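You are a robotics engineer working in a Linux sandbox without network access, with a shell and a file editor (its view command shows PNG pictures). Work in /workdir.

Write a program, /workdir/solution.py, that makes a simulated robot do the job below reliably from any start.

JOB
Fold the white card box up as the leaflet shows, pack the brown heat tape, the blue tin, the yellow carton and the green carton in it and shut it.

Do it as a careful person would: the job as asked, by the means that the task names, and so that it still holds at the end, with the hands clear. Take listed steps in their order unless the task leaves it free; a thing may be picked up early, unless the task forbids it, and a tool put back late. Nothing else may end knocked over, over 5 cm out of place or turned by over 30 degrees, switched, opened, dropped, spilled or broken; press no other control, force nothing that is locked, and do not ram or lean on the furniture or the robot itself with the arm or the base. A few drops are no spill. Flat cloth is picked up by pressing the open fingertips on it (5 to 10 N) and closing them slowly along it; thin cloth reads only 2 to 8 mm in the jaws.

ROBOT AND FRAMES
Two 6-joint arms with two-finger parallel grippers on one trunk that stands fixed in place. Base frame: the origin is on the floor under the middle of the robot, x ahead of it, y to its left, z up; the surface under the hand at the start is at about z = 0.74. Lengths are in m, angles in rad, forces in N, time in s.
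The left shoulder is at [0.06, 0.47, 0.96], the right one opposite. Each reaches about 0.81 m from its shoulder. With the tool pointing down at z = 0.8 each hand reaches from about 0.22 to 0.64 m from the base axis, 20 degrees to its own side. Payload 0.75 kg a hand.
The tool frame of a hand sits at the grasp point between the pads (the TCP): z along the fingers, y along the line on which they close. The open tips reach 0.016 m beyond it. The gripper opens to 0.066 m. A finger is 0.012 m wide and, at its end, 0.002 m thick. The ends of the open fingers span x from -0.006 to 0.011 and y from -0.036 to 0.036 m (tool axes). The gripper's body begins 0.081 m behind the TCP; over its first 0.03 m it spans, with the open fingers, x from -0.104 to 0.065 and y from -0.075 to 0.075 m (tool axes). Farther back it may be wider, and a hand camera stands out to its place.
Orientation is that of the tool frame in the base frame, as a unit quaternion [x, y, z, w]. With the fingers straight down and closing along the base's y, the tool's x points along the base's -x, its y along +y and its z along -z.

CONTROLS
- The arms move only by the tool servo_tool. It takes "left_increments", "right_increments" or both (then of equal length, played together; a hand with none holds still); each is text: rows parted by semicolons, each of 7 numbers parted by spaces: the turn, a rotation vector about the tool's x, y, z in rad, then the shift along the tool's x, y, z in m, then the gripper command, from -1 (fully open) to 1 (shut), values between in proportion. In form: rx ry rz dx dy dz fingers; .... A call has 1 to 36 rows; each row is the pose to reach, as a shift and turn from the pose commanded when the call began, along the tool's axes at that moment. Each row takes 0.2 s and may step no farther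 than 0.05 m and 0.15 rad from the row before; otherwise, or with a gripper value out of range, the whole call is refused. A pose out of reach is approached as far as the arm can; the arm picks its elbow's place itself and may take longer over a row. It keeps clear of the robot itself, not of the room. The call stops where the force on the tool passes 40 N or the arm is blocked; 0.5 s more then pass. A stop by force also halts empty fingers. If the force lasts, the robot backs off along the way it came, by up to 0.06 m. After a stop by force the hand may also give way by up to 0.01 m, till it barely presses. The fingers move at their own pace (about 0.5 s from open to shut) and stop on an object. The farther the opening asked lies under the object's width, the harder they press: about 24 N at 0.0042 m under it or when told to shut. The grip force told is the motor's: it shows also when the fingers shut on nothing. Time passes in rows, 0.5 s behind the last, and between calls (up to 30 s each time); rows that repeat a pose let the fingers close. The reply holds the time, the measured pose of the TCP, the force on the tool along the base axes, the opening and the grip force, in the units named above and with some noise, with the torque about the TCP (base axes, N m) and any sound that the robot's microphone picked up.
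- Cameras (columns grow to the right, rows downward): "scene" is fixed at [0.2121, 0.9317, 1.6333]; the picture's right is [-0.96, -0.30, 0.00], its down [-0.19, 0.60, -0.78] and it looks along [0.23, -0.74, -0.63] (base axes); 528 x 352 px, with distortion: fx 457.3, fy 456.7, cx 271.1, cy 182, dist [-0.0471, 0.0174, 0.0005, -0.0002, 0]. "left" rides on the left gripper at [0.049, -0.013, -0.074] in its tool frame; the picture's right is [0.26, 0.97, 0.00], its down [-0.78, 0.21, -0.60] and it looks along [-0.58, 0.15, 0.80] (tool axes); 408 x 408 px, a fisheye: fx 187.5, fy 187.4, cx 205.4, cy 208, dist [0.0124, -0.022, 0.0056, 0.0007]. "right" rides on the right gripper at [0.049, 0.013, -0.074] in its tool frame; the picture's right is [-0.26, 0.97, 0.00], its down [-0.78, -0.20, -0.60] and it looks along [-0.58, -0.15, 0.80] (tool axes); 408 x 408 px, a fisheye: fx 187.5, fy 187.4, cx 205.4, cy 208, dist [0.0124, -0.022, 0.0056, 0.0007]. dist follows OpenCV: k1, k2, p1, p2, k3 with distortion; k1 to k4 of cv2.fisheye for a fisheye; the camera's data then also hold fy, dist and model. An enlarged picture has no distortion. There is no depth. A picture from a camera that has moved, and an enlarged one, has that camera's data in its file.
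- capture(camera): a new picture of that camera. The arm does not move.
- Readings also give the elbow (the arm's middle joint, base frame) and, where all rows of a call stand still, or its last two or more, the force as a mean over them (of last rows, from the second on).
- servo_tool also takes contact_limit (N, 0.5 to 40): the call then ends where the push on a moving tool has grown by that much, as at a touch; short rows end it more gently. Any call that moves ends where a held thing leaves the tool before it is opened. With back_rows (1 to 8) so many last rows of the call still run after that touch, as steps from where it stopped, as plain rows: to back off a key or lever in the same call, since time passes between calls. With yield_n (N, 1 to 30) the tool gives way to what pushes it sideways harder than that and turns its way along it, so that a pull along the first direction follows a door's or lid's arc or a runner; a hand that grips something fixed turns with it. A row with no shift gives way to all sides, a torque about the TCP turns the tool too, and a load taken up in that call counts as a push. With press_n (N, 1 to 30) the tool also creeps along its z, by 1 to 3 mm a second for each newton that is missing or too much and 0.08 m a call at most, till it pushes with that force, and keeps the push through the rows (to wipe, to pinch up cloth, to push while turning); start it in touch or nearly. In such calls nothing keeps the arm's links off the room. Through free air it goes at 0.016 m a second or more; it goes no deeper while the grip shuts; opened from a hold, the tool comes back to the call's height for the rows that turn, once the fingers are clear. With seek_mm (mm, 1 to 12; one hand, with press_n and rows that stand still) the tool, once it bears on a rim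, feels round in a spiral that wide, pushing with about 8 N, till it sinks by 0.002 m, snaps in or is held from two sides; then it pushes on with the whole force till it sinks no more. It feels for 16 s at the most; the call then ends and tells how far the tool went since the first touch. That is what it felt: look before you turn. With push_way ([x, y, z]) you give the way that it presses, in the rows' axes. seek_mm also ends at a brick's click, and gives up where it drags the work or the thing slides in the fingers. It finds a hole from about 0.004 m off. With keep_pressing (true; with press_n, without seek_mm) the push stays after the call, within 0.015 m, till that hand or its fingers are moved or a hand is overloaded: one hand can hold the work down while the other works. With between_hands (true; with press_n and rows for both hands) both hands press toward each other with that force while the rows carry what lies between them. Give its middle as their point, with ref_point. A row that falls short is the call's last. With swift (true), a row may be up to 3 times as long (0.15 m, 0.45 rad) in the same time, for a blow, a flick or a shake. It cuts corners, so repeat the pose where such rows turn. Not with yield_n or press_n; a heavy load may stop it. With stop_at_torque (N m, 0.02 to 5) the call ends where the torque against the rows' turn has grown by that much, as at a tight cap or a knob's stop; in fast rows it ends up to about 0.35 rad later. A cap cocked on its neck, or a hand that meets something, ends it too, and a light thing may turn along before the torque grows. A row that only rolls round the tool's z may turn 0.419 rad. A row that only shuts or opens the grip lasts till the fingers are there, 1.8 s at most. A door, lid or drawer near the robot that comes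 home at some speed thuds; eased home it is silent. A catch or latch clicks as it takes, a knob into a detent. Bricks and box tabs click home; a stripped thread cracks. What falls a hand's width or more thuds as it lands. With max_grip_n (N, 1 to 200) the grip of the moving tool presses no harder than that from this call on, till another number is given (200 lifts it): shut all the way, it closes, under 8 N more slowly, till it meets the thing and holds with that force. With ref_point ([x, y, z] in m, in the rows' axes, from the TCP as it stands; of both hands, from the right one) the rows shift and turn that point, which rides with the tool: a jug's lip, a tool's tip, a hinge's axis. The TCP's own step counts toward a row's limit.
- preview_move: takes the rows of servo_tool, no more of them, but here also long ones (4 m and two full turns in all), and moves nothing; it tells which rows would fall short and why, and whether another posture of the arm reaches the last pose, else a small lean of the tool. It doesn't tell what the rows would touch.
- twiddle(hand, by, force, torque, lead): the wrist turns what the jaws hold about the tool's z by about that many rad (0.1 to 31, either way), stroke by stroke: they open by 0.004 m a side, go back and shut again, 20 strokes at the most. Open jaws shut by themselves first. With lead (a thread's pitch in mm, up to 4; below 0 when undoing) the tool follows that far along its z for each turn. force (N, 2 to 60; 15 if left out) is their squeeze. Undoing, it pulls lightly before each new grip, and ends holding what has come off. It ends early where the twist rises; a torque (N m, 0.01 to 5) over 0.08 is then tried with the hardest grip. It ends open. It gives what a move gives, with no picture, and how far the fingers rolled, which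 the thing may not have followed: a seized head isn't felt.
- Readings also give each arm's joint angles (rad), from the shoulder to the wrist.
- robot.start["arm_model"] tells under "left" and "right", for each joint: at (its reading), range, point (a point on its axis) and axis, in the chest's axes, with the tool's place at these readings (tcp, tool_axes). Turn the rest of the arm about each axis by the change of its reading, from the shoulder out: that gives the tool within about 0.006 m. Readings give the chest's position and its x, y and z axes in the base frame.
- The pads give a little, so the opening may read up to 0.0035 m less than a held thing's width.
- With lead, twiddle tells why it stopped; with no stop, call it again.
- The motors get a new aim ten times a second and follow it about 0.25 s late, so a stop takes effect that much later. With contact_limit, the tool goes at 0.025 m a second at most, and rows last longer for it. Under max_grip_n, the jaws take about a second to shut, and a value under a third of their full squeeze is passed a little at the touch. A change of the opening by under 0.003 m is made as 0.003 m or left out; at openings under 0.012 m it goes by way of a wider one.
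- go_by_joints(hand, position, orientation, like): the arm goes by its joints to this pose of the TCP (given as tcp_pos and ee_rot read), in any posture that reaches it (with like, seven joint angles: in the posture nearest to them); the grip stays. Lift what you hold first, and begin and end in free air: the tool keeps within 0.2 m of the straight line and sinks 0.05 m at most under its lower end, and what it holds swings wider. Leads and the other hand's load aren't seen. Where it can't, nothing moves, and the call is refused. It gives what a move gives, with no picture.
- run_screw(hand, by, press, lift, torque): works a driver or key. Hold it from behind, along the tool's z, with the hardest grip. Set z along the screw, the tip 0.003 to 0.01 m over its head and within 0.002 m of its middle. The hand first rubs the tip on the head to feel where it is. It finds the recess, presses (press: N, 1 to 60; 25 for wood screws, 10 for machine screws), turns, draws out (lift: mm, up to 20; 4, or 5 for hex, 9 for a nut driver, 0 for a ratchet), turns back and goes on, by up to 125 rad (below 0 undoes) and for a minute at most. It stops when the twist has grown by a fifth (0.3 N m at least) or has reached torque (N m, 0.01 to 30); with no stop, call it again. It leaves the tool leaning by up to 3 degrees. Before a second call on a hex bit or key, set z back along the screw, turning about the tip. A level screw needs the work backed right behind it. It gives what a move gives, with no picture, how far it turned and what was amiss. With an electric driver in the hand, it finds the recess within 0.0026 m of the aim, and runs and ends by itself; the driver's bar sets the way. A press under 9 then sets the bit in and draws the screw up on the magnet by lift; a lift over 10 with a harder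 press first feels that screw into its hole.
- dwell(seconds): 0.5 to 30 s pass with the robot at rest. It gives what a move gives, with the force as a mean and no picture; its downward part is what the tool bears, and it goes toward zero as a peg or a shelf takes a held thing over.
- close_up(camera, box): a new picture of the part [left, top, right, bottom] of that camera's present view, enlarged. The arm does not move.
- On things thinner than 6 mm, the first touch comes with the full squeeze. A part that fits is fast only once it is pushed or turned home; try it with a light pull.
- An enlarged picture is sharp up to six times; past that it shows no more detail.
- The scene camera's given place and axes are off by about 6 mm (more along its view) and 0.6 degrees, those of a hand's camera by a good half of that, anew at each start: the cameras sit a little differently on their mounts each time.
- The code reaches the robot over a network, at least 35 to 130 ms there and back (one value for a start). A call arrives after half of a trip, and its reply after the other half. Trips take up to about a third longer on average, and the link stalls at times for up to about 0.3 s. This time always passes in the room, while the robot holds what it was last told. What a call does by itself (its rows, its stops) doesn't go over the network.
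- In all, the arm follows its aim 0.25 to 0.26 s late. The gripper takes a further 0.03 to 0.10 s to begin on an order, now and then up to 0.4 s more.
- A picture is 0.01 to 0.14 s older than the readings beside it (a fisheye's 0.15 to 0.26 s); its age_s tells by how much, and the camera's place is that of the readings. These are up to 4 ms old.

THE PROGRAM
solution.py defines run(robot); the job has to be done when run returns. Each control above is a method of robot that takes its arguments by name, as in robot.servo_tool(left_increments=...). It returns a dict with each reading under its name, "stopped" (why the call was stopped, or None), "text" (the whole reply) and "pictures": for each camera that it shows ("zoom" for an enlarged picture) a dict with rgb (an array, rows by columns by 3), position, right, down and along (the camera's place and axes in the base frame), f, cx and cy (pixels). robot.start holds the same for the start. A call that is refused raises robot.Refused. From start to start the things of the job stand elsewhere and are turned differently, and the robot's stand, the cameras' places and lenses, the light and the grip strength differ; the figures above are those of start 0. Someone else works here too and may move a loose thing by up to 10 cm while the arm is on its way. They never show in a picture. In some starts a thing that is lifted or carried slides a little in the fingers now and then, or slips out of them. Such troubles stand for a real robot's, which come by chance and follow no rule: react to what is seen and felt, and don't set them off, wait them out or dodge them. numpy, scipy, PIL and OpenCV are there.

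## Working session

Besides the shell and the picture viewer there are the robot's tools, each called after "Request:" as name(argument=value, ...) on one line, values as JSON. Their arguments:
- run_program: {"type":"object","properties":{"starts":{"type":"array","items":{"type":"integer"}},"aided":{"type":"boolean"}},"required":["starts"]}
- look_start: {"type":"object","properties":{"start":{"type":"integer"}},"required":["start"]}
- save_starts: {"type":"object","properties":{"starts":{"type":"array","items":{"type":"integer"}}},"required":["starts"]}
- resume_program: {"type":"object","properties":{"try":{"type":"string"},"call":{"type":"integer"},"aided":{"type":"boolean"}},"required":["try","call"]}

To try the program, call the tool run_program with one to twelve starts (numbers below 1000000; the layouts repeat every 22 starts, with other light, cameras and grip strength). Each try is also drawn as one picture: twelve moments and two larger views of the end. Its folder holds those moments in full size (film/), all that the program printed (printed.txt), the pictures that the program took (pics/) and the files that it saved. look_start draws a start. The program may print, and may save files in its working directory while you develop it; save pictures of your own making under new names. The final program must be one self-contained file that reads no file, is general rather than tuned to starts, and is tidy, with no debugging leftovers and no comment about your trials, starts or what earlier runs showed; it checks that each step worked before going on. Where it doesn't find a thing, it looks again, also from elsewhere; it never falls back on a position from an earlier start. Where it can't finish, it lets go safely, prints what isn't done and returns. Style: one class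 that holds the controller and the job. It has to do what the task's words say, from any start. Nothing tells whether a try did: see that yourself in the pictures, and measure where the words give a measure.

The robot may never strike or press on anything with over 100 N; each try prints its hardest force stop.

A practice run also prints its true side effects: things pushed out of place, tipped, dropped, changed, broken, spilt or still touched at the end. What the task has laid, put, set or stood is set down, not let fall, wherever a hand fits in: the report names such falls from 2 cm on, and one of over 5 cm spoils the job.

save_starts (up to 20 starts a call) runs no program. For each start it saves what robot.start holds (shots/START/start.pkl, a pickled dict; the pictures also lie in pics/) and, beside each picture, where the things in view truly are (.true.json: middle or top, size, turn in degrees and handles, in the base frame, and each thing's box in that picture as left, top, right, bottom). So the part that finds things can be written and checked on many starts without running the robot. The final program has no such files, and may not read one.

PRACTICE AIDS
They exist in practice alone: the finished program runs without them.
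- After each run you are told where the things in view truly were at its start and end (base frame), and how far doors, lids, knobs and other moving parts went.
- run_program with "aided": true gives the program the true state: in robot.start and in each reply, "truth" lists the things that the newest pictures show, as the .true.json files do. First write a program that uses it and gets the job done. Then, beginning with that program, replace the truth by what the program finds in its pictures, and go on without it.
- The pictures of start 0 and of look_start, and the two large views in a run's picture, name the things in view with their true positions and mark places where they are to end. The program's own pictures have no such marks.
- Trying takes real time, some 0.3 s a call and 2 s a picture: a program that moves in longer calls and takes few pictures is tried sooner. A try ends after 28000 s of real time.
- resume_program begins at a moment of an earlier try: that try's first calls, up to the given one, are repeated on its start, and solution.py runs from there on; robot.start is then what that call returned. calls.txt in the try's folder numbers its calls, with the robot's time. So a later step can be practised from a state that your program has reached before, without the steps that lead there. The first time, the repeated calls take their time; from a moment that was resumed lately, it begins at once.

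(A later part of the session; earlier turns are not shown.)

```bash
cd /workdir && cat src/b_ctrl.py
```

```text
# ---------------------------------------------------------------- what is estimated from pictures

def make_state():
    """Slots of the estimated state, and the spread of each before anything is seen."""
    spreads = {'box': [0.5, 0.5, 0.2 * MM, 0.1 * DEG, 0.1 * DEG, 3], 'folds': [0.3 * DEG] * len(PANELS.names),
               'jitter': [0.3 * MM] * 3 + [0.08 * DEG] * 3}
    for hand in HANDS:
        spreads[hand] = [0.8 * DEG] * 3 + [1.8 * DEG] * 3 + [4 * MM] * 3 + [0.2 * DEG] * 3 + [2 * MM] * 2
        spreads[hand + ' mount'] = [3.5 * MM] * 3 + [0.35 * DEG] * 3
    ends = np.cumsum([len(s) for s in spreads.values()])
    slots = {name: np.arange(end - len(s), end) for (name, s), end in zip(spreads.items(), ends)}
    return slots, np.concatenate(list(spreads.values()))


SLOT, SPREAD = make_state()


def nudged(T, by):
    return pose(turn(by[3:]) @ T[:3, :3], T[:3, 3] + by[:3])


class Trouble(Exception):
    """Something that the job cannot get past."""


class Setback(Trouble):
    """Something after which the step can be tried again."""


class BoxPacker:
    def __init__(self, robot):
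        self.robot = robot
        start = robot.start
        chest = pose(Rotation.from_matrix(np.array(start['chest axes']).T).as_matrix(), start['chest position'])
        self.arm = {h: make_arm(start['arm_model'][h], chest) for h in HANDS}
        self.x, self.cov = np.zeros(len(SPREAD)), np.diag(SPREAD ** 2)
        self.q, self.opening, self.aim, self.plan, self.asked = {}, {}, {}, {}, {}
        self.sense, self.rested, self.trim, self.push = {}, {}, {}, {}
        self.white, self.items, self.heard = {}, make_items(), ''
        self.place, self.carrying, self.free_x = None, False, 0.56
        self.take(start)
        self.mount = {}
        for h in HANDS:
            self.start_from_rest(h)
            self.mount[h] = inv(self.aim[h]) @ make_view(start['pictures'][h]).told

    # ------------------------------------------------------------ kinematics with the estimated errors

    def take(self, reply):
        """Keep a reply; the joint angles are refined with the steadier reading of the tool."""
        self.reply = reply
        self.heard += ' '.join(re.findall(r'heard:(.*)', reply.get('text', '')))
        for h in HANDS:
            told = pose(Rotation.from_quat(reply[h + '_ee_rot']).as_matrix(), reply[h + '_tcp_pos'])
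            self.q[h] = self.joints_near(h, told, np.array(reply[h + '_joint angles'])[JOINTS])
            self.opening[h] = max(reply[h + '_grip_width'], 0)

    def joints_near(self, hand, told, q):
        T, J, _ = forward(self.arm[hand], q)
        weight = np.array([1 / (0.2 * MM)] * 3 + [1 / (0.06 * DEG)] * 3) ** 2
        return q + np.linalg.solve(J.T @ (J * weight[:, None]) + np.eye(6) / (0.06 * DEG) ** 2, J.T @ (weight * gap(T, told)))

    def true_tool(self, hand, q, x=None):
        errors = (self.x if x is None else x)[SLOT[hand]]
        T, J, points = forward(self.arm[hand], q + errors[:6])
        T[:3, 3] += errors[6:9] + errors[12] * unit(points[2] - points[1]) + errors[13] * unit(points[4] - points[2])
        return about(np.array([0.35, 0, TABLE_Z]), errors[9:12], 1) @ T, J

    def tool(self, hand):
        return self.true_tool(hand, self.q[hand])[0]

    def solve(self, hand, target, q):
        """Joint angles near q that truly put the tool there, or None."""
        low, high = self.arm[hand].limits.T + np.array([[0.025], [-0.025]])
        low[2] = 0.3
        for _ in range(30):
            T, J = self.true_tool(hand, q)
            miss = gap(T, target)
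            if np.abs(miss).max() < 3e-5:
                return q
            step = J.T @ np.linalg.solve(J @ J.T + 1e-5 * np.eye(6), miss)
            q = np.clip(q + step / max(1, np.abs(step).max() / 0.3), low, high)
        return q if np.abs(miss).max() < 1e-3 else None

    # ------------------------------------------------------------ moving

    def route(self, hand, stops, speed, q=None):
        """Rows (joint angles, opening, push) through stops of (pose, opening, push); None if one is out of reach."""
        q = self.plan[hand] if q is None else q
        last, rows = (self.true_tool(hand, q)[0], self.asked[hand], self.push[hand]), []
        for stop in stops:
            g = gap(last[0], stop[0])
            n = int(np.ceil(max(np.linalg.norm(g[:3]) / (0.2 * speed), np.linalg.norm(g[3:]) / min(0.12, 1.2 * speed), 1e-3)))
            for t in np.arange(1, n + 1) / n:
                q = self.solve(hand, blend(last[0], stop[0], t), q)
                if q is None:
                    return None
                rows.append((q, (1 - t) * last[1] + t * stop[1], (1 - t) * last[2] + t * stop[2]))
            last = stop
        return rows

    def move(self, speed=0.06, hold=0, grip=200, braced=False, **stops):
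        """Lead each named hand through its stops: a pose, or (pose, opening), or (pose, opening, push in N).

        With braced, the other hand, which holds the box down, leans against the sideways part of the push."""
        routes = {}
        for h, path in stops.items():
            full, opening = [], self.asked[h]
            for stop in path if isinstance(path, list) else [path]:
                stop = stop if isinstance(stop, tuple) else (stop,)
                opening = stop[1] if len(stop) > 1 and stop[1] is not None else opening
                full.append((stop[0], opening, np.asarray(stop[2], float) if len(stop) > 2 else np.zeros(3)))
            routes[h] = self.route(h, full, speed)
            if routes[h] is None:
                raise Setback(f'the {h} hand cannot reach a place')
        if braced:
            other = OTHER[h]
            routes[other] = [(self.plan[other], self.asked[other], np.r_[-0.6 * push[:2], self.push[other][2]])
                             for _, _, push in routes[h]]
        self.play(routes, hold, max_grip_n=grip)

    def play(self, routes, hold=0, **options):
        count = max(len(rows) for rows in routes.values())
        aims = {}
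        for h, rows in routes.items():
            aims[h] = []
            for q, opening, push in rows + rows[-1:] * (count - len(rows)):
                bend = forward(self.arm[h], q)[1][:3].T @ push / STIFFNESS
                travel = q + bend / 4 - self.rested[h]
                moving = np.abs(travel) > 0.06 * DEG
                self.sense[h] = np.where(moving, np.sign(travel), self.sense[h])
                self.rested[h] = self.rested[h] + moving * travel
                lead = servo_lag(self.arm[h], q, self.sense[h]) + bend + self.trim[h]
                aims[h].append((forward(self.arm[h], q + lead)[0], opening))
            self.plan[h], self.asked[h], self.push[h] = rows[-1]
        steps, last = [], {h: self.aim[h] for h in aims}
        for k in range(count):
            sizes = [np.linalg.norm(gap(last[h], aims[h][k][0]).reshape(2, 3), axis=1) / (0.048, 0.145) for h in aims]
            n = max(1, int(np.ceil(np.max(sizes))))
            steps += [{h: (blend(last[h], aims[h][k][0], (i + 1) / n), aims[h][k][1]) for h in aims} for i in range(n)]
            last = {h: aims[h][k][0] for h in aims}
        steps += steps[-1:] * hold
        while steps:
            text, part = {}, steps[:36]
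            for h in part[0]:
                rows = [(inv(self.aim[h]) @ step[h][0], 1 - 2 * np.clip(step[h][1] / JAW_MAX, 0, 1)) for step in part]
                text[h + '_increments'] = '; '.join(' '.join('%.6f' % v for v in (*rotvec(D), *D[:3, 3], grip)) for D, grip in rows)
                self.aim[h] = part[-1][h][0]
            self.take(self.robot.servo_tool(**text, **options))
            self.after_call(aims)
            why, steps = self.reply['stopped'], steps[36:]
            if why and 'left the tool' in why and not self.carrying:
                idle = {h: (self.aim[h], self.asked[h]) for h in HANDS}
                steps = [{**idle, **step} for step in part[int(re.search(r'row (\d+)', why)[1]) - 1:] + steps]
                self.aim = {h: forward(self.arm[h], self.q[h])[0] for h in HANDS}
                steps.insert(0, {h: (blend(self.aim[h], T, 0.5), opening) for h, (T, opening) in steps[0].items()})
            elif why or 'short' in self.reply['text']:
                for h in HANDS:
                    self.start_from_rest(h)
                raise Setback(why or 'a move fell short')

    def start_from_rest(self, hand):
        self.aim[hand] = forward(self.arm[hand], self.q[hand])[0]
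        self.plan[hand], self.rested[hand], self.asked[hand] = self.q[hand], self.q[hand], self.opening[hand]
        self.sense[hand], self.trim[hand], self.push[hand] = np.zeros(6), np.zeros(6), np.zeros(3)

    def after_call(self, aims):
        pass

    def joints_for(self, hand, target):
        """The joint angles for a pose with the elbow up and the wrist bent the usual way, or None."""
        wrist = apply(target, -0.2 * Z) - self.arm[hand].point[1]
        waist = self.arm[hand].at[0] + np.sign(self.arm[hand].axis[0, 2]) * wrap(
            np.arctan2(wrist[1], wrist[0]) - np.arctan2(*(self.arm[hand].point[4] - self.arm[hand].point[1])[1::-1]))
        for swing, roll in ((0, 0), (0, 2), (0, -2), (1.3, 0), (-1.3, 0), (1.3, -2), (-1.3, 2), (2.3, -2), (-2.3, 2)):
            q = self.solve(hand, target, np.array([waist, 0.5, 1.4, swing, 1.0, roll]))
            if q is not None and q[4] > 0:
                return q
        return None

    def travel(self, hand, stops, hold=0):
        """Swing a hand through free air by its joints, through stops of (pose, opening)."""
        q, opening, rows = self.plan[hand], self.asked[hand], []
        for target, width in stops:
            end = self.joints_for(hand, target)
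            if end is None:
                raise Setback(f'the {hand} hand cannot reach a place')
            shifted = np.linalg.norm(gap(self.true_tool(hand, q)[0], target)[:3])
            n = int(np.ceil(max(shifted / 0.04, np.abs(end - q).max() / 0.12, 1e-3)))
            rows += [(q + t * (end - q), opening + t * (width - opening), np.zeros(3)) for t in np.arange(1, n + 1) / n]
            q, opening = end, width
        self.play({hand: rows}, hold, max_grip_n=200)

    def miss(self, hand):
        """Shift from where the fingertips are planned to be to where they are."""
        return apply(self.tool(hand), TIP) - apply(self.true_tool(hand, self.plan[hand])[0], TIP)

    def settle(self, *hands, within=0.8 * MM, tries=2, **options):
        """In free air: learn what the joints still lack of the plan, and make it up."""
        for _ in range(tries):
            off = [h for h in hands if np.linalg.norm(self.miss(h)) > within]
            if not off:
                return
            for h in off:
                lack = self.plan[h] - self.q[h]
                sense = np.where(np.abs(lack) > 0.06 * DEG, np.sign(lack), self.sense[h])
                self.trim[h] += np.clip(lack, -DEG, DEG)
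                self.sense[h] = sense
            self.play({h: [(self.plan[h], self.asked[h], self.push[h])] for h in off}, hold=1, **options)

    def jaws(self, hold=1, **openings):
        self.play({h: [(self.plan[h], opening, self.push[h])] for h, opening in openings.items()}, hold)

    # ------------------------------------------------------------ seeing

    def box(self, x=None):
        b = (self.x if x is None else x)[SLOT['box']]
        return pose(turn(Z * b[5]) @ turn((b[3], b[4], 0)), (b[0], b[1], TABLE_Z + CARD / 2 + b[2]))

    def frames(self):
        return panel_frames(self.box(), self.x[SLOT['folds']])

    def fold(self, name):
        """A crease's angle in degrees."""
        return self.x[SLOT['folds'][PANELS.index[name]]] / DEG

    def loosen(self, slots, spread):
        self.cov[slots, slots] += np.square(spread)

    def forget(self, slots, value, spread):
        slots = np.atleast_1d(slots)
        self.cov[slots, :] = self.cov[:, slots] = 0
        self.x[slots], self.cov[slots, slots] = value, np.square(spread)

    def expect(self, name, angle, spread):
        self.forget(SLOT['folds'][PANELS.index[name]], angle * DEG, spread * DEG)

    def camera(self, view, x=None):
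        x = self.x if x is None else x
        mount = nudged(self.mount[view.hand], x[SLOT[view.hand + ' mount']])
        return nudged(self.true_tool(view.hand, view.q, x)[0], x[SLOT['jitter']]) @ mount

    def slopes(self, function, slots):
        """How a pose that depends on the state shifts and turns with these slots."""
        T, slopes = function(self.x), np.zeros((6, len(self.x)))
        for i in slots:
            x = self.x.copy()
            x[i] += 1e-5
            slopes[:, i] = gap(T, function(x)) / 1e-5
        return slopes

    def picture(self, hand):
        return self.prepare(hand, self.robot.capture(camera=hand)['pictures'][hand])

    def prepare(self, hand, picture):
        self.forget(SLOT['jitter'], 0, SPREAD[SLOT['jitter']])
        view = make_view(picture)
        view.hand, view.q = hand, self.joints_near(hand, view.told @ inv(self.mount[hand]), self.q[hand])
        logs = cv2.GaussianBlur(np.log(view.rgb.astype(np.float32) + 6), (0, 0), 0.8)
        view.tint = logs[..., :2] - logs[..., 1:]
        view.card = cv2.GaussianBlur(np.log(view.rgb[..., 2].astype(np.float32) + 15), (0, 0), 0.7)
        view.mask = self.hand_mask(view, self.camera(view))
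        return view

    def refine(self, measure, rounds):
        """Fold a picture into the state. measure(cov) gives offsets in pixels, their slopes and their weights."""
        prior, information, cov = self.x.copy(), np.linalg.inv(self.cov), self.cov
        for k in range(rounds):
            offsets, J, weights, reach = measure(cov, k)
            step = np.zeros(len(prior))
            for _ in range(4):
                scale = np.maximum(reach / 4, 0.5)
                w = weights / (1 + ((offsets - J @ step) / scale) ** 2) / (1.5 * scale) ** 2
                H = information + J.T @ (J * w[:, None])
                step = np.linalg.solve(H, J.T @ (w * offsets) + information @ (prior - self.x))
            self.x = self.x + step
            cov = 0.3 * cov + 0.7 * np.linalg.inv(H)
        self.cov = np.linalg.inv(H)
        return offsets - J @ step, weights

    def fit_fingers(self, hand, view):
        """Find where the hand's camera sits from the outline of its own fingertips."""
        slots = SLOT[hand + ' mount']
        points, directions = finger_rims(self.opening[hand])
        dark = cv2.GaussianBlur(-view.rgb.mean(2).astype(np.float32), (0, 0), 0.8)

        def measure(cov, k):
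            mount = nudged(self.mount[hand], self.x[slots])
            pixels, G = project_with_slope(view, mount, points)
            t = np.einsum('nij,nj->ni', G, directions)
            normals = t[:, ::-1] * (1, -1) / np.linalg.norm(t, axis=1)[:, None]
            reach = np.full(len(points), (36, 24, 16, 10, 6, 4, 3)[k])
            offsets, depth = find_falls(dark, pixels, normals, reach, 12)
            g = np.einsum('ni,nij->nj', normals, G)
            J = np.zeros((len(points), len(self.x)))
            J[:, slots] = np.c_[-g, np.cross(g, points - mount[:3, 3])]
            return offsets, J, (depth > 0) * 1.0, reach

        rest, used = self.refine(measure, 7)
        return np.mean((np.abs(rest) < 1) & (used > 0))

    def hand_mask(self, view, camera):
        """Where the fingers and the other dark parts of the robot cover the picture."""
        mask = cv2.morphologyEx((view.rgb.max(2) < 60).astype(np.uint8), cv2.MORPH_OPEN, np.ones((9, 9)))
        for hand in HANDS:
            tool = self.true_tool(hand, view.q if hand == view.hand else self.q[hand])[0]
            for side in (1, -1):
                rings = apply(tool, finger_corners(side, self.opening[hand])).reshape(4, 4, 3)
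                for a, b in zip(rings, rings[1:]):
                    for t in np.linspace(0, 0.75, 4):
                        corners = np.r_[a + t * (b - a), a + (t + 0.25) * (b - a)]
                        if apply(inv(camera), corners)[:, 2].min() > 0:
                            pixels = np.clip(project(view, camera, corners), -2000, 2000).astype(np.int32)
                            cv2.fillConvexPoly(mask, cv2.convexHull(pixels), 1)
        return cv2.dilate(mask, np.ones((7, 7))).astype(np.float32)

    def rim_pixels(self, view, camera, frames, only=None):
        """The outlines that the picture should show, each with its normal and that normal's slope in space."""
        points, along, outward, panel, faint = seen_rims(frames, camera[:3, 3], only)
        pixels, G = project_with_slope(view, camera, points)
        t = np.einsum('nij,nj->ni', G, along)
        normals = unit(t[:, ::-1] * (1, -1))
        normals *= np.sign((normals * np.einsum('nij,nj->ni', G, outward)).sum(1))[:, None]
        keep = shows(view, pixels)
        if keep.any():
            keep &= sample(view.mask, pixels) == 0
        weight = np.minimum(1, np.linalg.norm(t, axis=1) * 4 * MM / 3) * np.where(faint, 0.4, 1)
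        rims = dict(points=points, pixels=pixels, normals=normals, panel=panel, faint=faint, weight=weight,
                    slope=np.einsum('ni,nij->nj', normals, G))
        return SimpleNamespace(**{name: values[keep] for name, values in rims.items()})

    def search_box(self, view):
        """The pose on the table where the box's outline fits the picture best."""
        camera, cell, half = self.camera(view), 3 * MM, 105
        centre = np.r_[camera[:2, 3], TABLE_Z]
        grid, pixels, free = plan_view(view, camera, centre, 150, cell)
        slope = np.stack(np.gradient(sample(view.card, pixels))[::-1], -1) * free[..., None]
        slope = cv2.GaussianBlur(slope / (np.linalg.norm(slope, axis=-1, keepdims=True) + 0.04), (0, 0), 1.4)
        found = []
        for yaw in np.arange(-70, 60, 2) * DEG:
            box = pose(turn(Z * yaw), centre + CARD / 2 * Z)
            points, _, outward, _, faint = seen_rims(panel_frames(box, self.x[SLOT['folds']]), camera[:3, 3])
            flat, beyond = (cast(p[~faint], camera[:3, 3], TABLE_Z) for p in (points, points + MM * outward))
            cells = np.clip(np.round((flat - centre[:2]) / cell).astype(int) + half, 0, 2 * half)
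            kernel = np.zeros((2 * half + 1, 2 * half + 1, 2))
            np.add.at(kernel, (cells[:, 1], cells[:, 0]), unit(flat - beyond))
            score, where = best_match(slope, kernel)
            found.append((score, pose(box[:3, :3], grid[where] + CARD / 2 * Z)))
        return max(found, key=lambda f: f[0])[1]

    def fit_box(self, view, only=None, guess=None, rounds=8):
        """Fit the box's outlines to a picture, starting from a guessed pose; gives the share of them that was found."""
        own = np.r_[SLOT[view.hand], SLOT[view.hand + ' mount'], SLOT['jitter']]
        eye_slopes = self.slopes(lambda x: self.camera(view, x), own)
        box_slopes = self.slopes(self.box, SLOT['box'])
        first_camera = self.camera(view)

        def measure(cov, k):
            camera, frames = self.camera(view), self.frames()
            rims = view.rims = self.rim_pixels(view, camera, frames, only)
            if not len(rims.points):
                return np.zeros(0), np.zeros((0, len(self.x))), np.zeros(0), np.zeros(0)
            g = rims.slope
            J = np.c_[-g, np.cross(g, rims.points - camera[:3, 3])] @ eye_slopes
            J -= np.c_[-g, np.cross(g, rims.points - frames[0, :3, 3])] @ box_slopes
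            hinges = np.einsum('nij,nj->ni', frames[:, :3, :3], PANELS.axis)
            pivots = np.einsum('nij,nj->ni', frames[:, :3, :3], PANELS.pivot) + frames[:, :3, 3]
            levers = np.cross(hinges, rims.points[:, None] - pivots)
            J[:, SLOT['folds']] = (levers * g[:, None]).sum(2) * PANELS.moved_by[rims.panel]
            if guess is not None and k < 3:
                aimed = project(view, first_camera, apply(guess @ inv(frames[0]), rims.points))
                return ((aimed - rims.pixels) * rims.normals).sum(1), J, rims.weight * 10, np.full(len(J), 600)
            reach = np.clip(2.5 * np.sqrt(((J @ cov) * J).sum(1)), 2, 25)
            if guess is not None:
                reach = np.maximum(reach, 14 * 0.7 ** (k - 3))
            offsets, depth = find_falls(view.card, rims.pixels, rims.normals, reach, 0.08, rims.faint)
            found = rims.pixels + rims.normals * offsets[:, None]
            return offsets, J, rims.weight * ((depth > 0) & shows(view, found) & (sample(view.mask, found) == 0)), reach

        rest, used = self.refine(measure, rounds + 4 * (guess is not None))
        view.hit = (np.abs(rest) < 1) & (used > 0)
        return view.hit @ view.rims.weight / (view.rims.weight.sum() + 3)

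    def scan_fold(self, view, i):
        """Take for one crease the angle at which the picture best shows the panels that hang on it."""
        slot, camera, folds = SLOT['folds'][i], self.camera(view), self.x[SLOT['folds']].copy()
        expected, spread = self.x[slot], np.sqrt(self.cov[slot, slot])
        angles = np.arange(max(expected - 8 * spread, -20 * DEG), min(expected + 4 * spread, 150 * DEG), 1.5 * DEG)
        scores = -2 * np.log1p(((angles - expected) / spread) ** 2)
        for k, folds[i] in enumerate(angles):
            rims = self.rim_pixels(view, camera, panel_frames(self.box(), folds), PANELS.moved_by[:, i] > 0)
            if len(rims.points):
                offsets, depth = find_falls(view.card, rims.pixels, rims.normals, 2.5, 0.06, rims.faint)
                scores[k] += rims.weight @ (np.minimum(depth / 0.2, 1) * np.exp(-(offsets / 1.5) ** 2) - 0.3)
        self.forget(slot, angles[scores.argmax()], 2 * DEG)

    def look(self, hand, slid=3 * MM):
        """Take a picture and learn from it where the box is now, and the angles that are in doubt."""
        view = self.picture(hand)
        self.loosen(SLOT['box'][[0, 1, 5]], slid * np.array([1, 1, 8]))
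        before = self.x.copy(), self.cov.copy()
        doubtful = np.diag(self.cov)[SLOT['folds']] > (3.5 * DEG) ** 2
        guess = self.search_box(view) if slid > 30 * MM else None
        if guess is not None:
            self.x[SLOT['box'][[0, 1, 5]]] = *guess[:2, 3], rotvec(guess)[2]
        if doubtful.any():
            self.fit_box(view, PANELS.moved_by @ doubtful == 0, guess)
            for i in np.flatnonzero(doubtful):
                self.scan_fold(view, i)
        if self.fit_box(view, None, None if doubtful.any() else guess) < 0.45:
            self.x, self.cov = before
            raise Setback('the box is not where it was')
        return view

    def learn_white(self, view):
        """The tint that the card has in this camera."""
        u, v = np.meshgrid(np.linspace(-0.07, 0.07, 15), np.linspace(-0.22, 0.05, 28))
        pixels = project(view, self.camera(view), apply(self.box(), np.c_[u.ravel(), v.ravel(), 0 * u.ravel()]))
        self.white[view.hand] = np.median(sample(view.tint, pixels)[shows(view, pixels) & (sample(view.mask, pixels) == 0)], 0)

    def see_item(self, view, item, centre, span):
        """The pose of a thing that lies level with this point and near it, and how well its colour fills its outline."""
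        camera = self.camera(view)
        colour = np.clip(item.colour(*(view.tint - self.white[view.hand]).transpose(2, 0, 1)) / 0.05, -1, 1).astype(np.float32)
        place, top = shift(centre), centre[2] + ITEM_HEIGHT
        for cell, span, turns in ((3 * MM, span, np.arange(0, 180, 15)), (MM, 12 * MM, np.arange(-90, 90, 6)),
                                  (0.6 * MM, 3 * MM, np.arange(-6, 7, 1.5))):
            half = int(0.06 / cell)
            grid, pixels, free = plan_view(view, camera, np.r_[place[:2, 3], top], int(span / cell) + half, cell)
            image, found = np.where(free, sample(colour, pixels), -0.7 if cell > 2 * MM else 0), []
            for angle in [0] if item.round else turns * DEG:
                turned = place @ pose(turn(Z * angle))
                corners = np.r_[item_corners(item, turned), item_corners(item, turned, ITEM_HEIGHT)]
                cells = (cast(corners, camera[:3, 3], top) - place[:2, 3]) / cell + half
                inside = np.zeros((2 * half + 1,) * 2, np.uint8)
                cv2.fillConvexPoly(inside, cv2.convexHull(np.round(16 * cells).astype(np.int32)), 1, shift=4)
                around = cv2.dilate(inside, np.ones((2 * int(7 * MM / cell) + 1,) * 2)) - inside
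                if item.hole:
                    cv2.circle(inside, (half, half), int(item.hole / 2 / cell), 0, -1)
                kernel = inside / inside.sum() - around / around.sum()
                score, where = best_match(image, kernel)
                found.append((score, pose(turned[:3, :3], grid[where] - ITEM_HEIGHT * Z), kernel))
            _, place, kernel = max(found, key=lambda f: f[0])
        return place, best_match(np.maximum(image, 0), kernel)[0]
```

```bash
cd /workdir && sed -n 1,400p src/c_job.py
```

```text
    # ------------------------------------------------------------ getting about

    def planned(self, hand):
        return self.true_tool(hand, self.plan[hand])[0]

    def at(self, tip, R):
        """Tool pose with the middle of the fingertips at a point; both given in the box's frame."""
        return self.box() @ pose(R, np.asarray(tip, float) - R @ TIP)

    def leaning(self, hand, lean):
        """Tool axes for a hand that leans to its own side, with its camera on that side."""
        return axes((0, -SIDE[hand] * np.sin(lean * DEG), -np.cos(lean * DEG)), SIDE[hand] * Y)

    def reach(self, hand, target, opening, hold=0):
        """Go through free air to a pose, by way of a height that clears the box."""
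        top = max(apply(frame, np.c_[o, 0 * o[:, 0]])[:, 2].max() for frame, o in zip(self.frames(), PANELS.outline))
        start, end = (self.lifted(hand, T, max(top + 0.03, TABLE_Z + 0.07) - apply(T, TIP)[2]) for T in (self.planned(hand), target))
        self.travel(hand, [(start, self.asked[hand]), (end, opening), (target, opening)], hold)

    def lifted(self, hand, tool, by):
        """A tool pose raised by so much, and drawn towards the shoulder where it would else be out of reach."""
        tool = shift(max(by, 0) * Z) @ tool
        arm = apply(tool, -0.2 * Z) - self.arm[hand].point[1]
        return shift(-max(np.linalg.norm(arm) - WRIST_REACH, 0) * 1.1 * unit(arm * (1, 1, 0))) @ tool

    def let_go(self, hand):
        """Take the push and the squeeze off a hand and lift it."""
        opening = max(self.opening[hand] + 5 * MM * (self.reply[hand + '_grip_force'] > 3), self.asked[hand])
        start = self.planned(hand)
        eased = [(start, opening, self.push[hand] * t) for t in (0.6, 0.3, 0)]
        self.move(speed=0.1, **{hand: eased + [self.lifted(hand, start, 50 * MM)]})

    def stand_by(self, hand):
        spot = pose(self.leaning(hand, 0), (0.38, 0.04 + SIDE[hand] * 0.37, TABLE_Z + 0.15))
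        if self.push[hand].any():
            self.let_go(hand)
        if np.abs(gap(self.planned(hand), spot)).max() > 0.03:
            self.reach(hand, spot, self.asked[hand])

    def overlook(self, hand, ahead=0.0):
        """Bring a hand's camera high over the table, turned forward by this angle."""
        self.stand_by(OTHER[hand])
        R = turn(-Y * ahead * DEG) @ turn(-X * SIDE[hand] * 12 * DEG) @ axes(-Z, -X)
        self.reach(hand, pose(R, (0.41 + 0.003 * ahead, 0.04 + SIDE[hand] * 0.07, TABLE_Z + 0.22)), JAW_MAX, hold=3)

    def hold_down(self, hand, u, v, lean, opening, force):
        """Press the box to the table with the open fingertips, unless the hand does so already."""
        if self.push[hand].any():
            return
        R = self.leaning(hand, lean)
        height = CARD / 2 - ((finger_corners(1, opening)[:4] - TIP) @ R[2]).min()
        self.reach(hand, self.at((u, v, height + 60 * MM), R), opening, hold=2)
        self.look(hand)
        on = self.at((u, v, height), R)
        self.move(speed=0.08, **{hand: shift(5 * MM * Z) @ on})
        self.move(speed=0.02, hold=1, **{hand: [on, (on, opening, -force * Z)]})

    # ------------------------------------------------------------ trying till it has worked

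    def until(self, what, done, step, creases=(), tries=4):
        """Repeat a step, which is told the number of the attempt, till it is seen to have worked."""
        for attempt in range(tries):
            if done():
                return
            try:
                step(attempt)
            except Setback as setback:
                print(f'{what}: {setback}')
                self.recover(creases)
        if not done():
            raise Trouble(f'{what} did not work')

    def withdraw(self):
        self.carrying = False
        for hand in HANDS:
            if apply(self.tool(hand), TIP)[2] < TABLE_Z + 0.13:
                self.let_go(hand)
        for hand in HANDS:
            self.stand_by(hand)

    def recover(self, creases):
        """Take the hands away, see anew how the box lies, and put it back in its place."""
        self.withdraw()
        for name in creases:
            self.expect(name, self.fold(name), 25)
        self.find_box()
        if self.place is not None:
            self.slide_box(self.place, 15 * MM)

    def find_box(self):
        for hand, ahead in (('left', 0), ('right', 0), ('left', 15), ('right', -15)):
            try:
                self.overlook(hand, ahead)
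                self.look(hand, 0.1)
                return self.stand_by(hand)
            except Setback:
                continue
        raise Trouble('the box cannot be found')

    def calibrate(self, hand):
        """Learn a hand's errors from pictures of the flat blank and of its own fingertips."""
        side = SIDE[hand]
        self.overlook(hand)
        self.learn_white(self.look(hand, 0.1))
        centre = np.array([0.35, 0.03 + side * 0.06, TABLE_Z + 0.095])
        for yaw, tilt, offset in ((0, (0, 0), (0, 0, 0)), (0.6, (-0.5, 0.4), (-0.03, 0, -0.02)), (-1.5, (-0.5, -0.1), (0.07, -0.05, -0.02))):
            R = turn((side * tilt[0], tilt[1], 0)) @ turn(Z * side * yaw) @ axes(-Z, -X)
            self.travel(hand, [(pose(R, centre + np.multiply(offset, (1, side, 1))), JAW_MAX)], hold=3)
            if yaw == 0:
                self.fit_fingers(hand, make_view(self.robot.close_up(camera=hand, box=[110, 110, 310, 310])['pictures']['zoom']))
            self.look(hand, 0)

    def get_bearings(self):
        for hand in HANDS:
            for attempt in range(4):
                known = self.x.copy(), self.cov.copy()
                try:
                    self.calibrate(hand)
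                    break
                except Setback:
                    self.x, self.cov = known
            else:
                raise Trouble('the blank cannot be found')
        try:
            self.overlook('left')
            self.look('left', 0)
        except Setback:
            self.find_box()

    # ------------------------------------------------------------ sliding the box

    def slide_box(self, place, within=8 * MM):
        """Slide the box under the fingertips of both hands to a working place."""
        spots = {'left': (-0.02, 0.03, CARD / 2), 'right': (0.045, -0.2, CARD / 2)}

        def there():
            off = gap(self.box(), place)
            return np.linalg.norm(off[:2]) < within and abs(off[5]) < 7 * within

        def touch(hand, box, up=0.0, force=0.0, way=0):
            R = self.leaning(hand, 14)
            return pose(R, apply(box, spots[hand]) + (up + MM) * Z - R @ TIP), 4 * MM, force * (0.35 * way - Z)

        def drag(attempt):
            for hand in HANDS:
                self.reach(hand, *touch(hand, self.box(), 60 * MM)[:2], hold=2)
            self.look('left')
            start, force = self.box(), 6 + attempt
            self.move(speed=0.08, **{h: touch(h, start, 5 * MM) for h in HANDS})
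            self.move(speed=0.02, hold=1, **{h: [touch(h, start), touch(h, start, 0, force)] for h in HANDS})
            steps = 1 + int(max(np.linalg.norm(gap(touch(h, start)[0], touch(h, place)[0])) for h in HANDS) / (8 * MM))
            beyond = about(apply(place, -0.085 * Y), Z, np.clip(0.4 * gap(start, place)[5], -4 * DEG, 4 * DEG)) @ place
            path = [blend(start, beyond, t) for t in np.linspace(0, 1, steps + 1)[1:]]
            ways = {h: unit(apply(beyond, spots[h]) - apply(start, spots[h]) + 1e-6) for h in HANDS}
            self.move(speed=0.1, hold=2, **{h: [touch(h, box, 0, force, ways[h]) for box in path] for h in HANDS})
            self.note('dragged', 'left'); self.note('dragged', 'right')
            self.x[SLOT['box'][[0, 1, 5]]] = *place[:2, 3], rotvec(place)[2]
            self.move(speed=0.12, hold=3, **{h: [touch(h, beyond, 0, force * t) for t in np.linspace(1, -0.2, 7)]
                                             + [(touch(h, place, 110 * MM)[0], JAW_MAX)] for h in HANDS})
            self.look('left', 10 * MM)

        self.place = None
        self.until('sliding the box', there, drag, tries=6)
        self.place = place
        for hand in HANDS:
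            self.stand_by(hand)

    # ------------------------------------------------------------ working at a crease

    def crease(self, name, along=0.0, towards=Y, lean=0.0):
        """A frame on a crease of the blank as it lies on the table: x leads out over the flat panel, z is up.

        The hand's camera is to be on the side of the box's direction `towards`, and the hand leans that way."""
        i = PANELS.index[name]
        way = PANELS.way[i]
        frame = self.box() @ pose(np.c_[way, np.cross(Z, way), Z], PANELS.pivot[i])
        facing = np.sign(frame[:3, 1] @ self.box()[:3, :3] @ towards)
        return SimpleNamespace(frame=frame @ shift(facing * along * Y), outer=facing, inner=-facing,
                               upright=axes((0, -facing * np.sin(lean * DEG), -np.cos(lean * DEG)), facing * Y))

    def footed(self, crease, roll, opening, finger, out, height):
        """Tool pose rolled over the crease, with one fingertip this far out from it and this high."""
        R = turn(-Y * roll * DEG) @ crease.upright
        place = out * X - R @ (TIP + finger * opening / 2 * Y)
        place[2] = height - (finger_corners(finger, opening)[:4] @ R[2]).min()
        return crease.frame @ pose(R, place)

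    def lever_up(self, hand, name, width, start, high, **how):
        """One stroke: a finger pins the card inside the crease, the other grips the panel's rim and rolls it up."""
        inset, low, squeeze, press = 9 * MM, -3.3, 16, -16 * Z

        def rim(roll, angle):
            corner = turn(-Y * angle * DEG) @ (width, 0, -CARD / 2) - (-inset, 0, CARD / 2)
            across, _, up = turn(Y * roll * DEG) @ corner
            return across - 0.095 * max(up, 0), up

        def stroke(roll):
            angles = np.arange(roll, roll + 90)
            opening = rim(roll, angles[np.argmin([abs(rim(roll, a)[1] - rim(low, start)[1]) for a in angles])])[0]
            return self.footed(crease, roll, opening - MM, crease.inner, -inset, CARD / 2), opening - 8 * MM, press

        crease, opening, wide = self.crease(name, **how), rim(low, start)[0], width + inset + 8 * MM
        outside = opening - inset
        above = self.footed(crease, -7, opening, crease.outer, outside + 4 * MM, 25 * MM)
        if np.linalg.norm(gap(self.planned(hand), above)[:3]) > 30 * MM:
            self.reach(hand, above, opening, hold=2)
            self.look(hand)
            crease = self.crease(name, **how)
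        self.move(speed=0.06, **{hand: [(self.footed(crease, -7, opening, crease.outer, outside + 4 * MM, h * MM), opening) for h in (22, 12)]})
        self.move(speed=0.02, hold=1, **{hand: [
            self.footed(crease, -7, opening, crease.outer, outside + 4 * MM, -CARD / 2),
            self.footed(crease, -6, opening, crease.outer, outside - MM, -CARD / 2),
            (self.footed(crease, low, opening, crease.inner, -inset - MM, CARD / 2), opening, press)]})
        self.play({hand: [(self.plan[hand], opening - 8 * MM, press)]}, hold=3, max_grip_n=squeeze)
        self.note('squeezed', hand, opening)
        self.move(speed=0.07, grip=squeeze, **{hand: [stroke(roll) for roll in np.linspace(0, high, 8)]})
        self.note('top', hand, stroke(high)[1] + 8 * MM)
        self.play({hand: [(self.plan[hand], self.opening[hand] + 2 * MM, press * t) for t in (1, 0.6, 0.3, 0)]})
        self.move(speed=0.1, hold=2, **{hand: [
            (self.footed(crease, high - 5, wide, crease.inner, -inset - 2 * MM, 4 * MM), wide),
            self.footed(crease, 0, wide, crease.inner, -inset - 2 * MM, 25 * MM)]})

    def lift_rim(self, hand, names, width, high, **how):
        """Lever a flat panel (the last of these creases) till its rim stays far enough off the table to be caught."""
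        def slope():
            return sum(self.fold(name) for name in names)

        def stroke(attempt):
            self.lever_up(hand, names[0], width, max(slope(), 0), high, **how)
            self.expect(names[-1], 10, 7)
            self.look(hand)

        self.until(f'lifting the {names[-1]} panel', lambda: slope() > 8, stroke, names[-1:], tries=10)

    def swing(self, hand, name, links, shapes, rest, torque, opening, hold, dwell=0, **how):
        """Carry a raised rim round with the pad of the outer finger, through these angles of its creases and back."""
        roll, depth = -10, 8 * MM

        def stop(angles, back=0.0, effort=1.0):
            headings = np.cumsum(angles) * DEG
            ways = np.c_[np.cos(headings), 0 * headings, np.sin(headings)]
            normal = np.cross(ways[-1], Y)
            rim = links @ ways - normal * CARD / 2
            slant = max(headings[-1], (84.4 + roll) * DEG)
            dip = min(depth, (rim[2] + CARD / 2 - 0.5 * MM) / np.sin(slant))
            out, _, height = rim - dip * np.array([np.cos(slant), 0, np.sin(slant)])
            bent = np.clip((angles[0] - shapes[0][0]) / (shapes[-1][0] - shapes[0][0]), 0, 1)
            force = normal * torque * np.sqrt(bent) / (np.sum(links) - depth) - ways[-1] * np.interp(headings[-1] / DEG, (35, 70), (3, 0))
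            return self.footed(crease, roll, opening, crease.outer, out + back, height), opening, effort * crease.frame[:3, :3] @ force

        crease = self.crease(name, **how)
        self.reach(hand, shift(30 * MM * Z) @ stop(shapes[0], 6 * MM, 0)[0], opening)
        self.hold_down(OTHER[hand], **hold)
        crease = self.crease(name, **how)
        self.move(speed=0.08, **{hand: stop(shapes[0], 6 * MM, 0)})
        self.move(speed=0.04, hold=2, braced=True, **{hand: [stop(shapes[0], 0, 0)] + [stop(angles) for angles in shapes]})
        if dwell:
            self.settle(hand, within=1.5 * MM)
            self.take(self.robot.dwell(seconds=dwell))
            self.trim[hand] *= 0
        self.note('swung', hand); self.peek(hand, 'over')
        clear = stop(rest, 9 * MM, 0)[0]
        back = [stop(angles, 0, 0.3) for angles in np.linspace(shapes[-1], rest, 5)]
        self.move(speed=0.06, hold=2, braced=True, **{hand: back + [clear, shift(30 * MM * Z) @ clear]})

    def fold_over(self, hand, name, width, angle, least, lever, **how):
        """Fold a panel that lies on the table so far over that it springs back no farther than to the least angle."""
        def step(attempt):
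            self.lift_rim(hand, [name], width, **lever)
            shapes = np.linspace(self.fold(name), min(angle + 4 * attempt, 177), 13)[:, None]
            self.swing(hand, name, np.array([width]), shapes, [least], **how)
            self.expect(name, least + 4, 7)
            self.look(hand)

        self.until(f'folding the {name} panel', lambda: self.fold(name) > least, step, [name])
        self.stand_by(OTHER[hand])

    def fold_sides(self):
        for name, u, lever_lean, lean in (('side-', 15 * MM, 5, 14), ('side+', -15 * MM, 14, 22)):
            self.fold_over('left', name, 37 * MM, 149, 86.5, dict(high=33, along=0.04, lean=lever_lean),
                           hold=dict(u=u, v=-0.045, lean=36, opening=0.05, force=17),
                           torque=0.17, opening=0.05, dwell=5, along=0.045, lean=lean)
            for end in ('front', 'back'):
                self.expect(f'{end} ear{name[-1]}', -12, 8)
            self.look('left')

    def crease_lid(self):
        """Crease the wings square and the flap less than square: its spring is what holds the lid shut."""
        for name, u, lean in (('wing-', 0.01, 8), ('wing+', 0, 18)):
            self.fold_over('right', name, 29.3 * MM, 176, 86, dict(high=36, towards=-Y, along=0.025, lean=8),
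                           hold=dict(u=u, v=-0.12, lean=30, opening=0.06, force=20),
                           torque=0.19, opening=0.035, dwell=1, towards=-Y, along=0.025, lean=lean)
        self.fold_over('right', 'flap', 29.3 * MM, 130, 60, dict(high=36, towards=-X),
                       hold=dict(u=0, v=-0.095, lean=28, opening=0.03, force=20), torque=0.13, opening=0.028, towards=-X)

    # ------------------------------------------------------------ pushing at a panel that stands free

    def frames_with(self, **angles):
        folds = self.x[SLOT['folds']].copy()
        for name, angle in angles.items():
            folds[PANELS.index[name]] = angle * DEG
        return dict(zip(PANELS.names, panel_frames(self.box(), folds)))

    def against(self, frame, name, point, R, opening=0.0, finger=0):
        """Tool pose with a fingertip (0: both) at a point of a panel, backed off till it just touches the outer face."""
        tool = pose(R, apply(frame, (*point, 0)) - R @ (TIP + finger * opening / 2 * Y))
        points = apply(inv(frame) @ tool, finger_points(opening, (finger,) if finger else (1, -1)))
        depth = points[covers(PANELS.index[name], points, MM), 2].max() + CARD / 2
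        return shift(-depth * frame[:3, 2]) @ tool

    def fold_ear(self, hand, name, angle):
        i, lean, opening, rest = PANELS.index[name], 18, 28 * MM, 90
        side = np.sign(PANELS.pivot[i, 0])
        finger = side * np.sign(self.leaning(hand, lean)[0, 1])

        def stop(a, back=0.0, force=0.0, up=0.0):
            frame = self.frames_with(**{name: a})[name]
            point = (side * (SIDE_U + np.interp(a, (0, 90), (8, 15)) * MM), PANELS.way[i, 1] * (EAR_V + 34 * MM))
            R = self.box()[:3, :3] @ turn(Y * side * np.interp(a, (0, 120), (5, 0)) * DEG) @ self.leaning(hand, lean)
            place = self.against(frame, name, point, R, opening, finger)
            return shift(frame[:3, :3] @ (side * up, 0, -back)) @ place, opening, force * frame[:3, 2]

        self.hold_down(OTHER[hand], 0, -SIDE[hand] * 0.092, lean=26, opening=0.06, force=14)
        self.reach(hand, stop(self.fold(name), 11 * MM, up=40 * MM)[0], opening, hold=2)
        self.expect(name, self.fold(name), 5)
        self.look(hand, MM)
        start = self.fold(name)
        self.move(speed=0.06, hold=8, **{hand: [stop(start, 11 * MM, up=35 * MM), stop(start, 10 * MM)]
                                         + [stop(a, 0, 1.2) for a in np.linspace(start, angle, 14)]})
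        self.peek(hand, 'over')
        self.move(speed=0.07, hold=2, **{hand: [stop(a) for a in np.linspace(angle, rest, 5)]
                                         + [stop(rest, 14 * MM), stop(rest, 14 * MM, up=40 * MM)]})
        self.expect(name, 84, 7)
        self.expect(PANELS.names[PANELS.parent[i]], self.fold(PANELS.names[PANELS.parent[i]]) - 2, 3)
        self.look(hand, MM)

    def square_side(self, name, lean, angle):
        """Nudge a side that has sagged outward back to upright."""
        R = self.box()[:3, :3] @ self.leaning('left', lean)
        point = (np.sign(PANELS.pivot[PANELS.index[name], 0]) * (SIDE_U + 26 * MM), 0.04)

        def stop(a, back=0.0, force=0.0):
            frame = self.frames_with(**{name: a})[name]
            return shift(-back * frame[:3, 2]) @ self.against(frame, name, point, R), 0, force * frame[:3, 2]

        self.hold_down('right', 0, -0.092, lean=26, opening=0.06, force=14)
        start = self.fold(name)
        first = stop(start, 10 * MM)[0]
        self.reach('left', shift(25 * MM * Z) @ first, 0)
        self.move(speed=0.04, hold=10, left=[first] + [stop(a, 0, 2) for a in np.linspace(start, angle, 4)])
        self.move(speed=0.05, hold=2, left=[first, (shift(35 * MM * Z) @ first, 30 * MM)])
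        self.expect(name, 89, 4)
        self.look('left', MM)

    def fold_ears(self):
        for hand, end in (('right', 'back'), ('left', 'front')):
            for h in HANDS:
                self.stand_by(h)
            for name in (end + ' ear+', end + ' ear-'):
                self.until(f'folding the {name}', lambda: self.fold(name) > 72,
                           lambda attempt: self.fold_ear(hand, name, 160 + 4 * attempt), [name])
        for name, lean in (('side-', 10), ('side+', 18)):
            self.until(f'squaring the {name} panel', lambda: self.fold(name) > 86.5,
                       lambda attempt: self.square_side(name, lean, 95 + 4 * attempt), [name])
        self.stand_by('right')

    # ------------------------------------------------------------ the front wall

    def front_shape(self):
        return np.array([self.fold(name) for name in FRONT])

    def raise_front(self, attempt):
        self.lift_rim('left', FRONT[1:], 41.8 * MM, 36, towards=-X)
        rest = (45, 3, 23)
        self.swing('left', 'front', np.array([38.1, 6.7, 35.1]) * MM, np.linspace(self.front_shape(), (89, 11, 38), 14), rest,
                   torque=0.16, opening=0.04, hold=FRONT_HOLD, towards=-X)
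        for name, angle, spread in zip(FRONT, rest, (7, 3, 6)):
            self.expect(name, angle, spread)
        self.look('left', MM)

    def astride(self, shape, lean, opening=None, back=0.0, force=0.0, reach=27 * MM):
        """The left hand over the front wall: one fingertip on the inner wall, the other this far off the outer one."""
        crease = self.crease('front', towards=-X)
        frames = self.frames_with(**dict(zip(FRONT, shape)))
        R = crease.frame[:3, :3] @ turn(Y * lean * DEG) @ crease.upright
        inner, front = frames['inner'], frames['front']
        place = shift(-back * inner[:3, 2]) @ self.against(inner, 'inner', (0, 0.1164 + reach), R, 0, crease.inner)
        across = crease.outer * R[:, 1]
        if opening is None:
            opening = (apply(inv(front) @ place, TIP)[2] + CARD / 2) / -(across @ front[:3, 2])
        return shift(across * opening / 2) @ place, opening, force * inner[:3, 2]

    def roll_front(self, attempt):
        """Roll the front wall over the ears between the jaws, and work it till its tabs click into their slots.

        The fingertip creeps up the inner wall meanwhile, so that the tabs are kept off the floor till they are over the slots."""
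        def pinch(shape, lean, reach):
            place, opening, _ = self.astride(shape, lean, reach=reach * MM)
            return place, opening - 3.5 * MM
```

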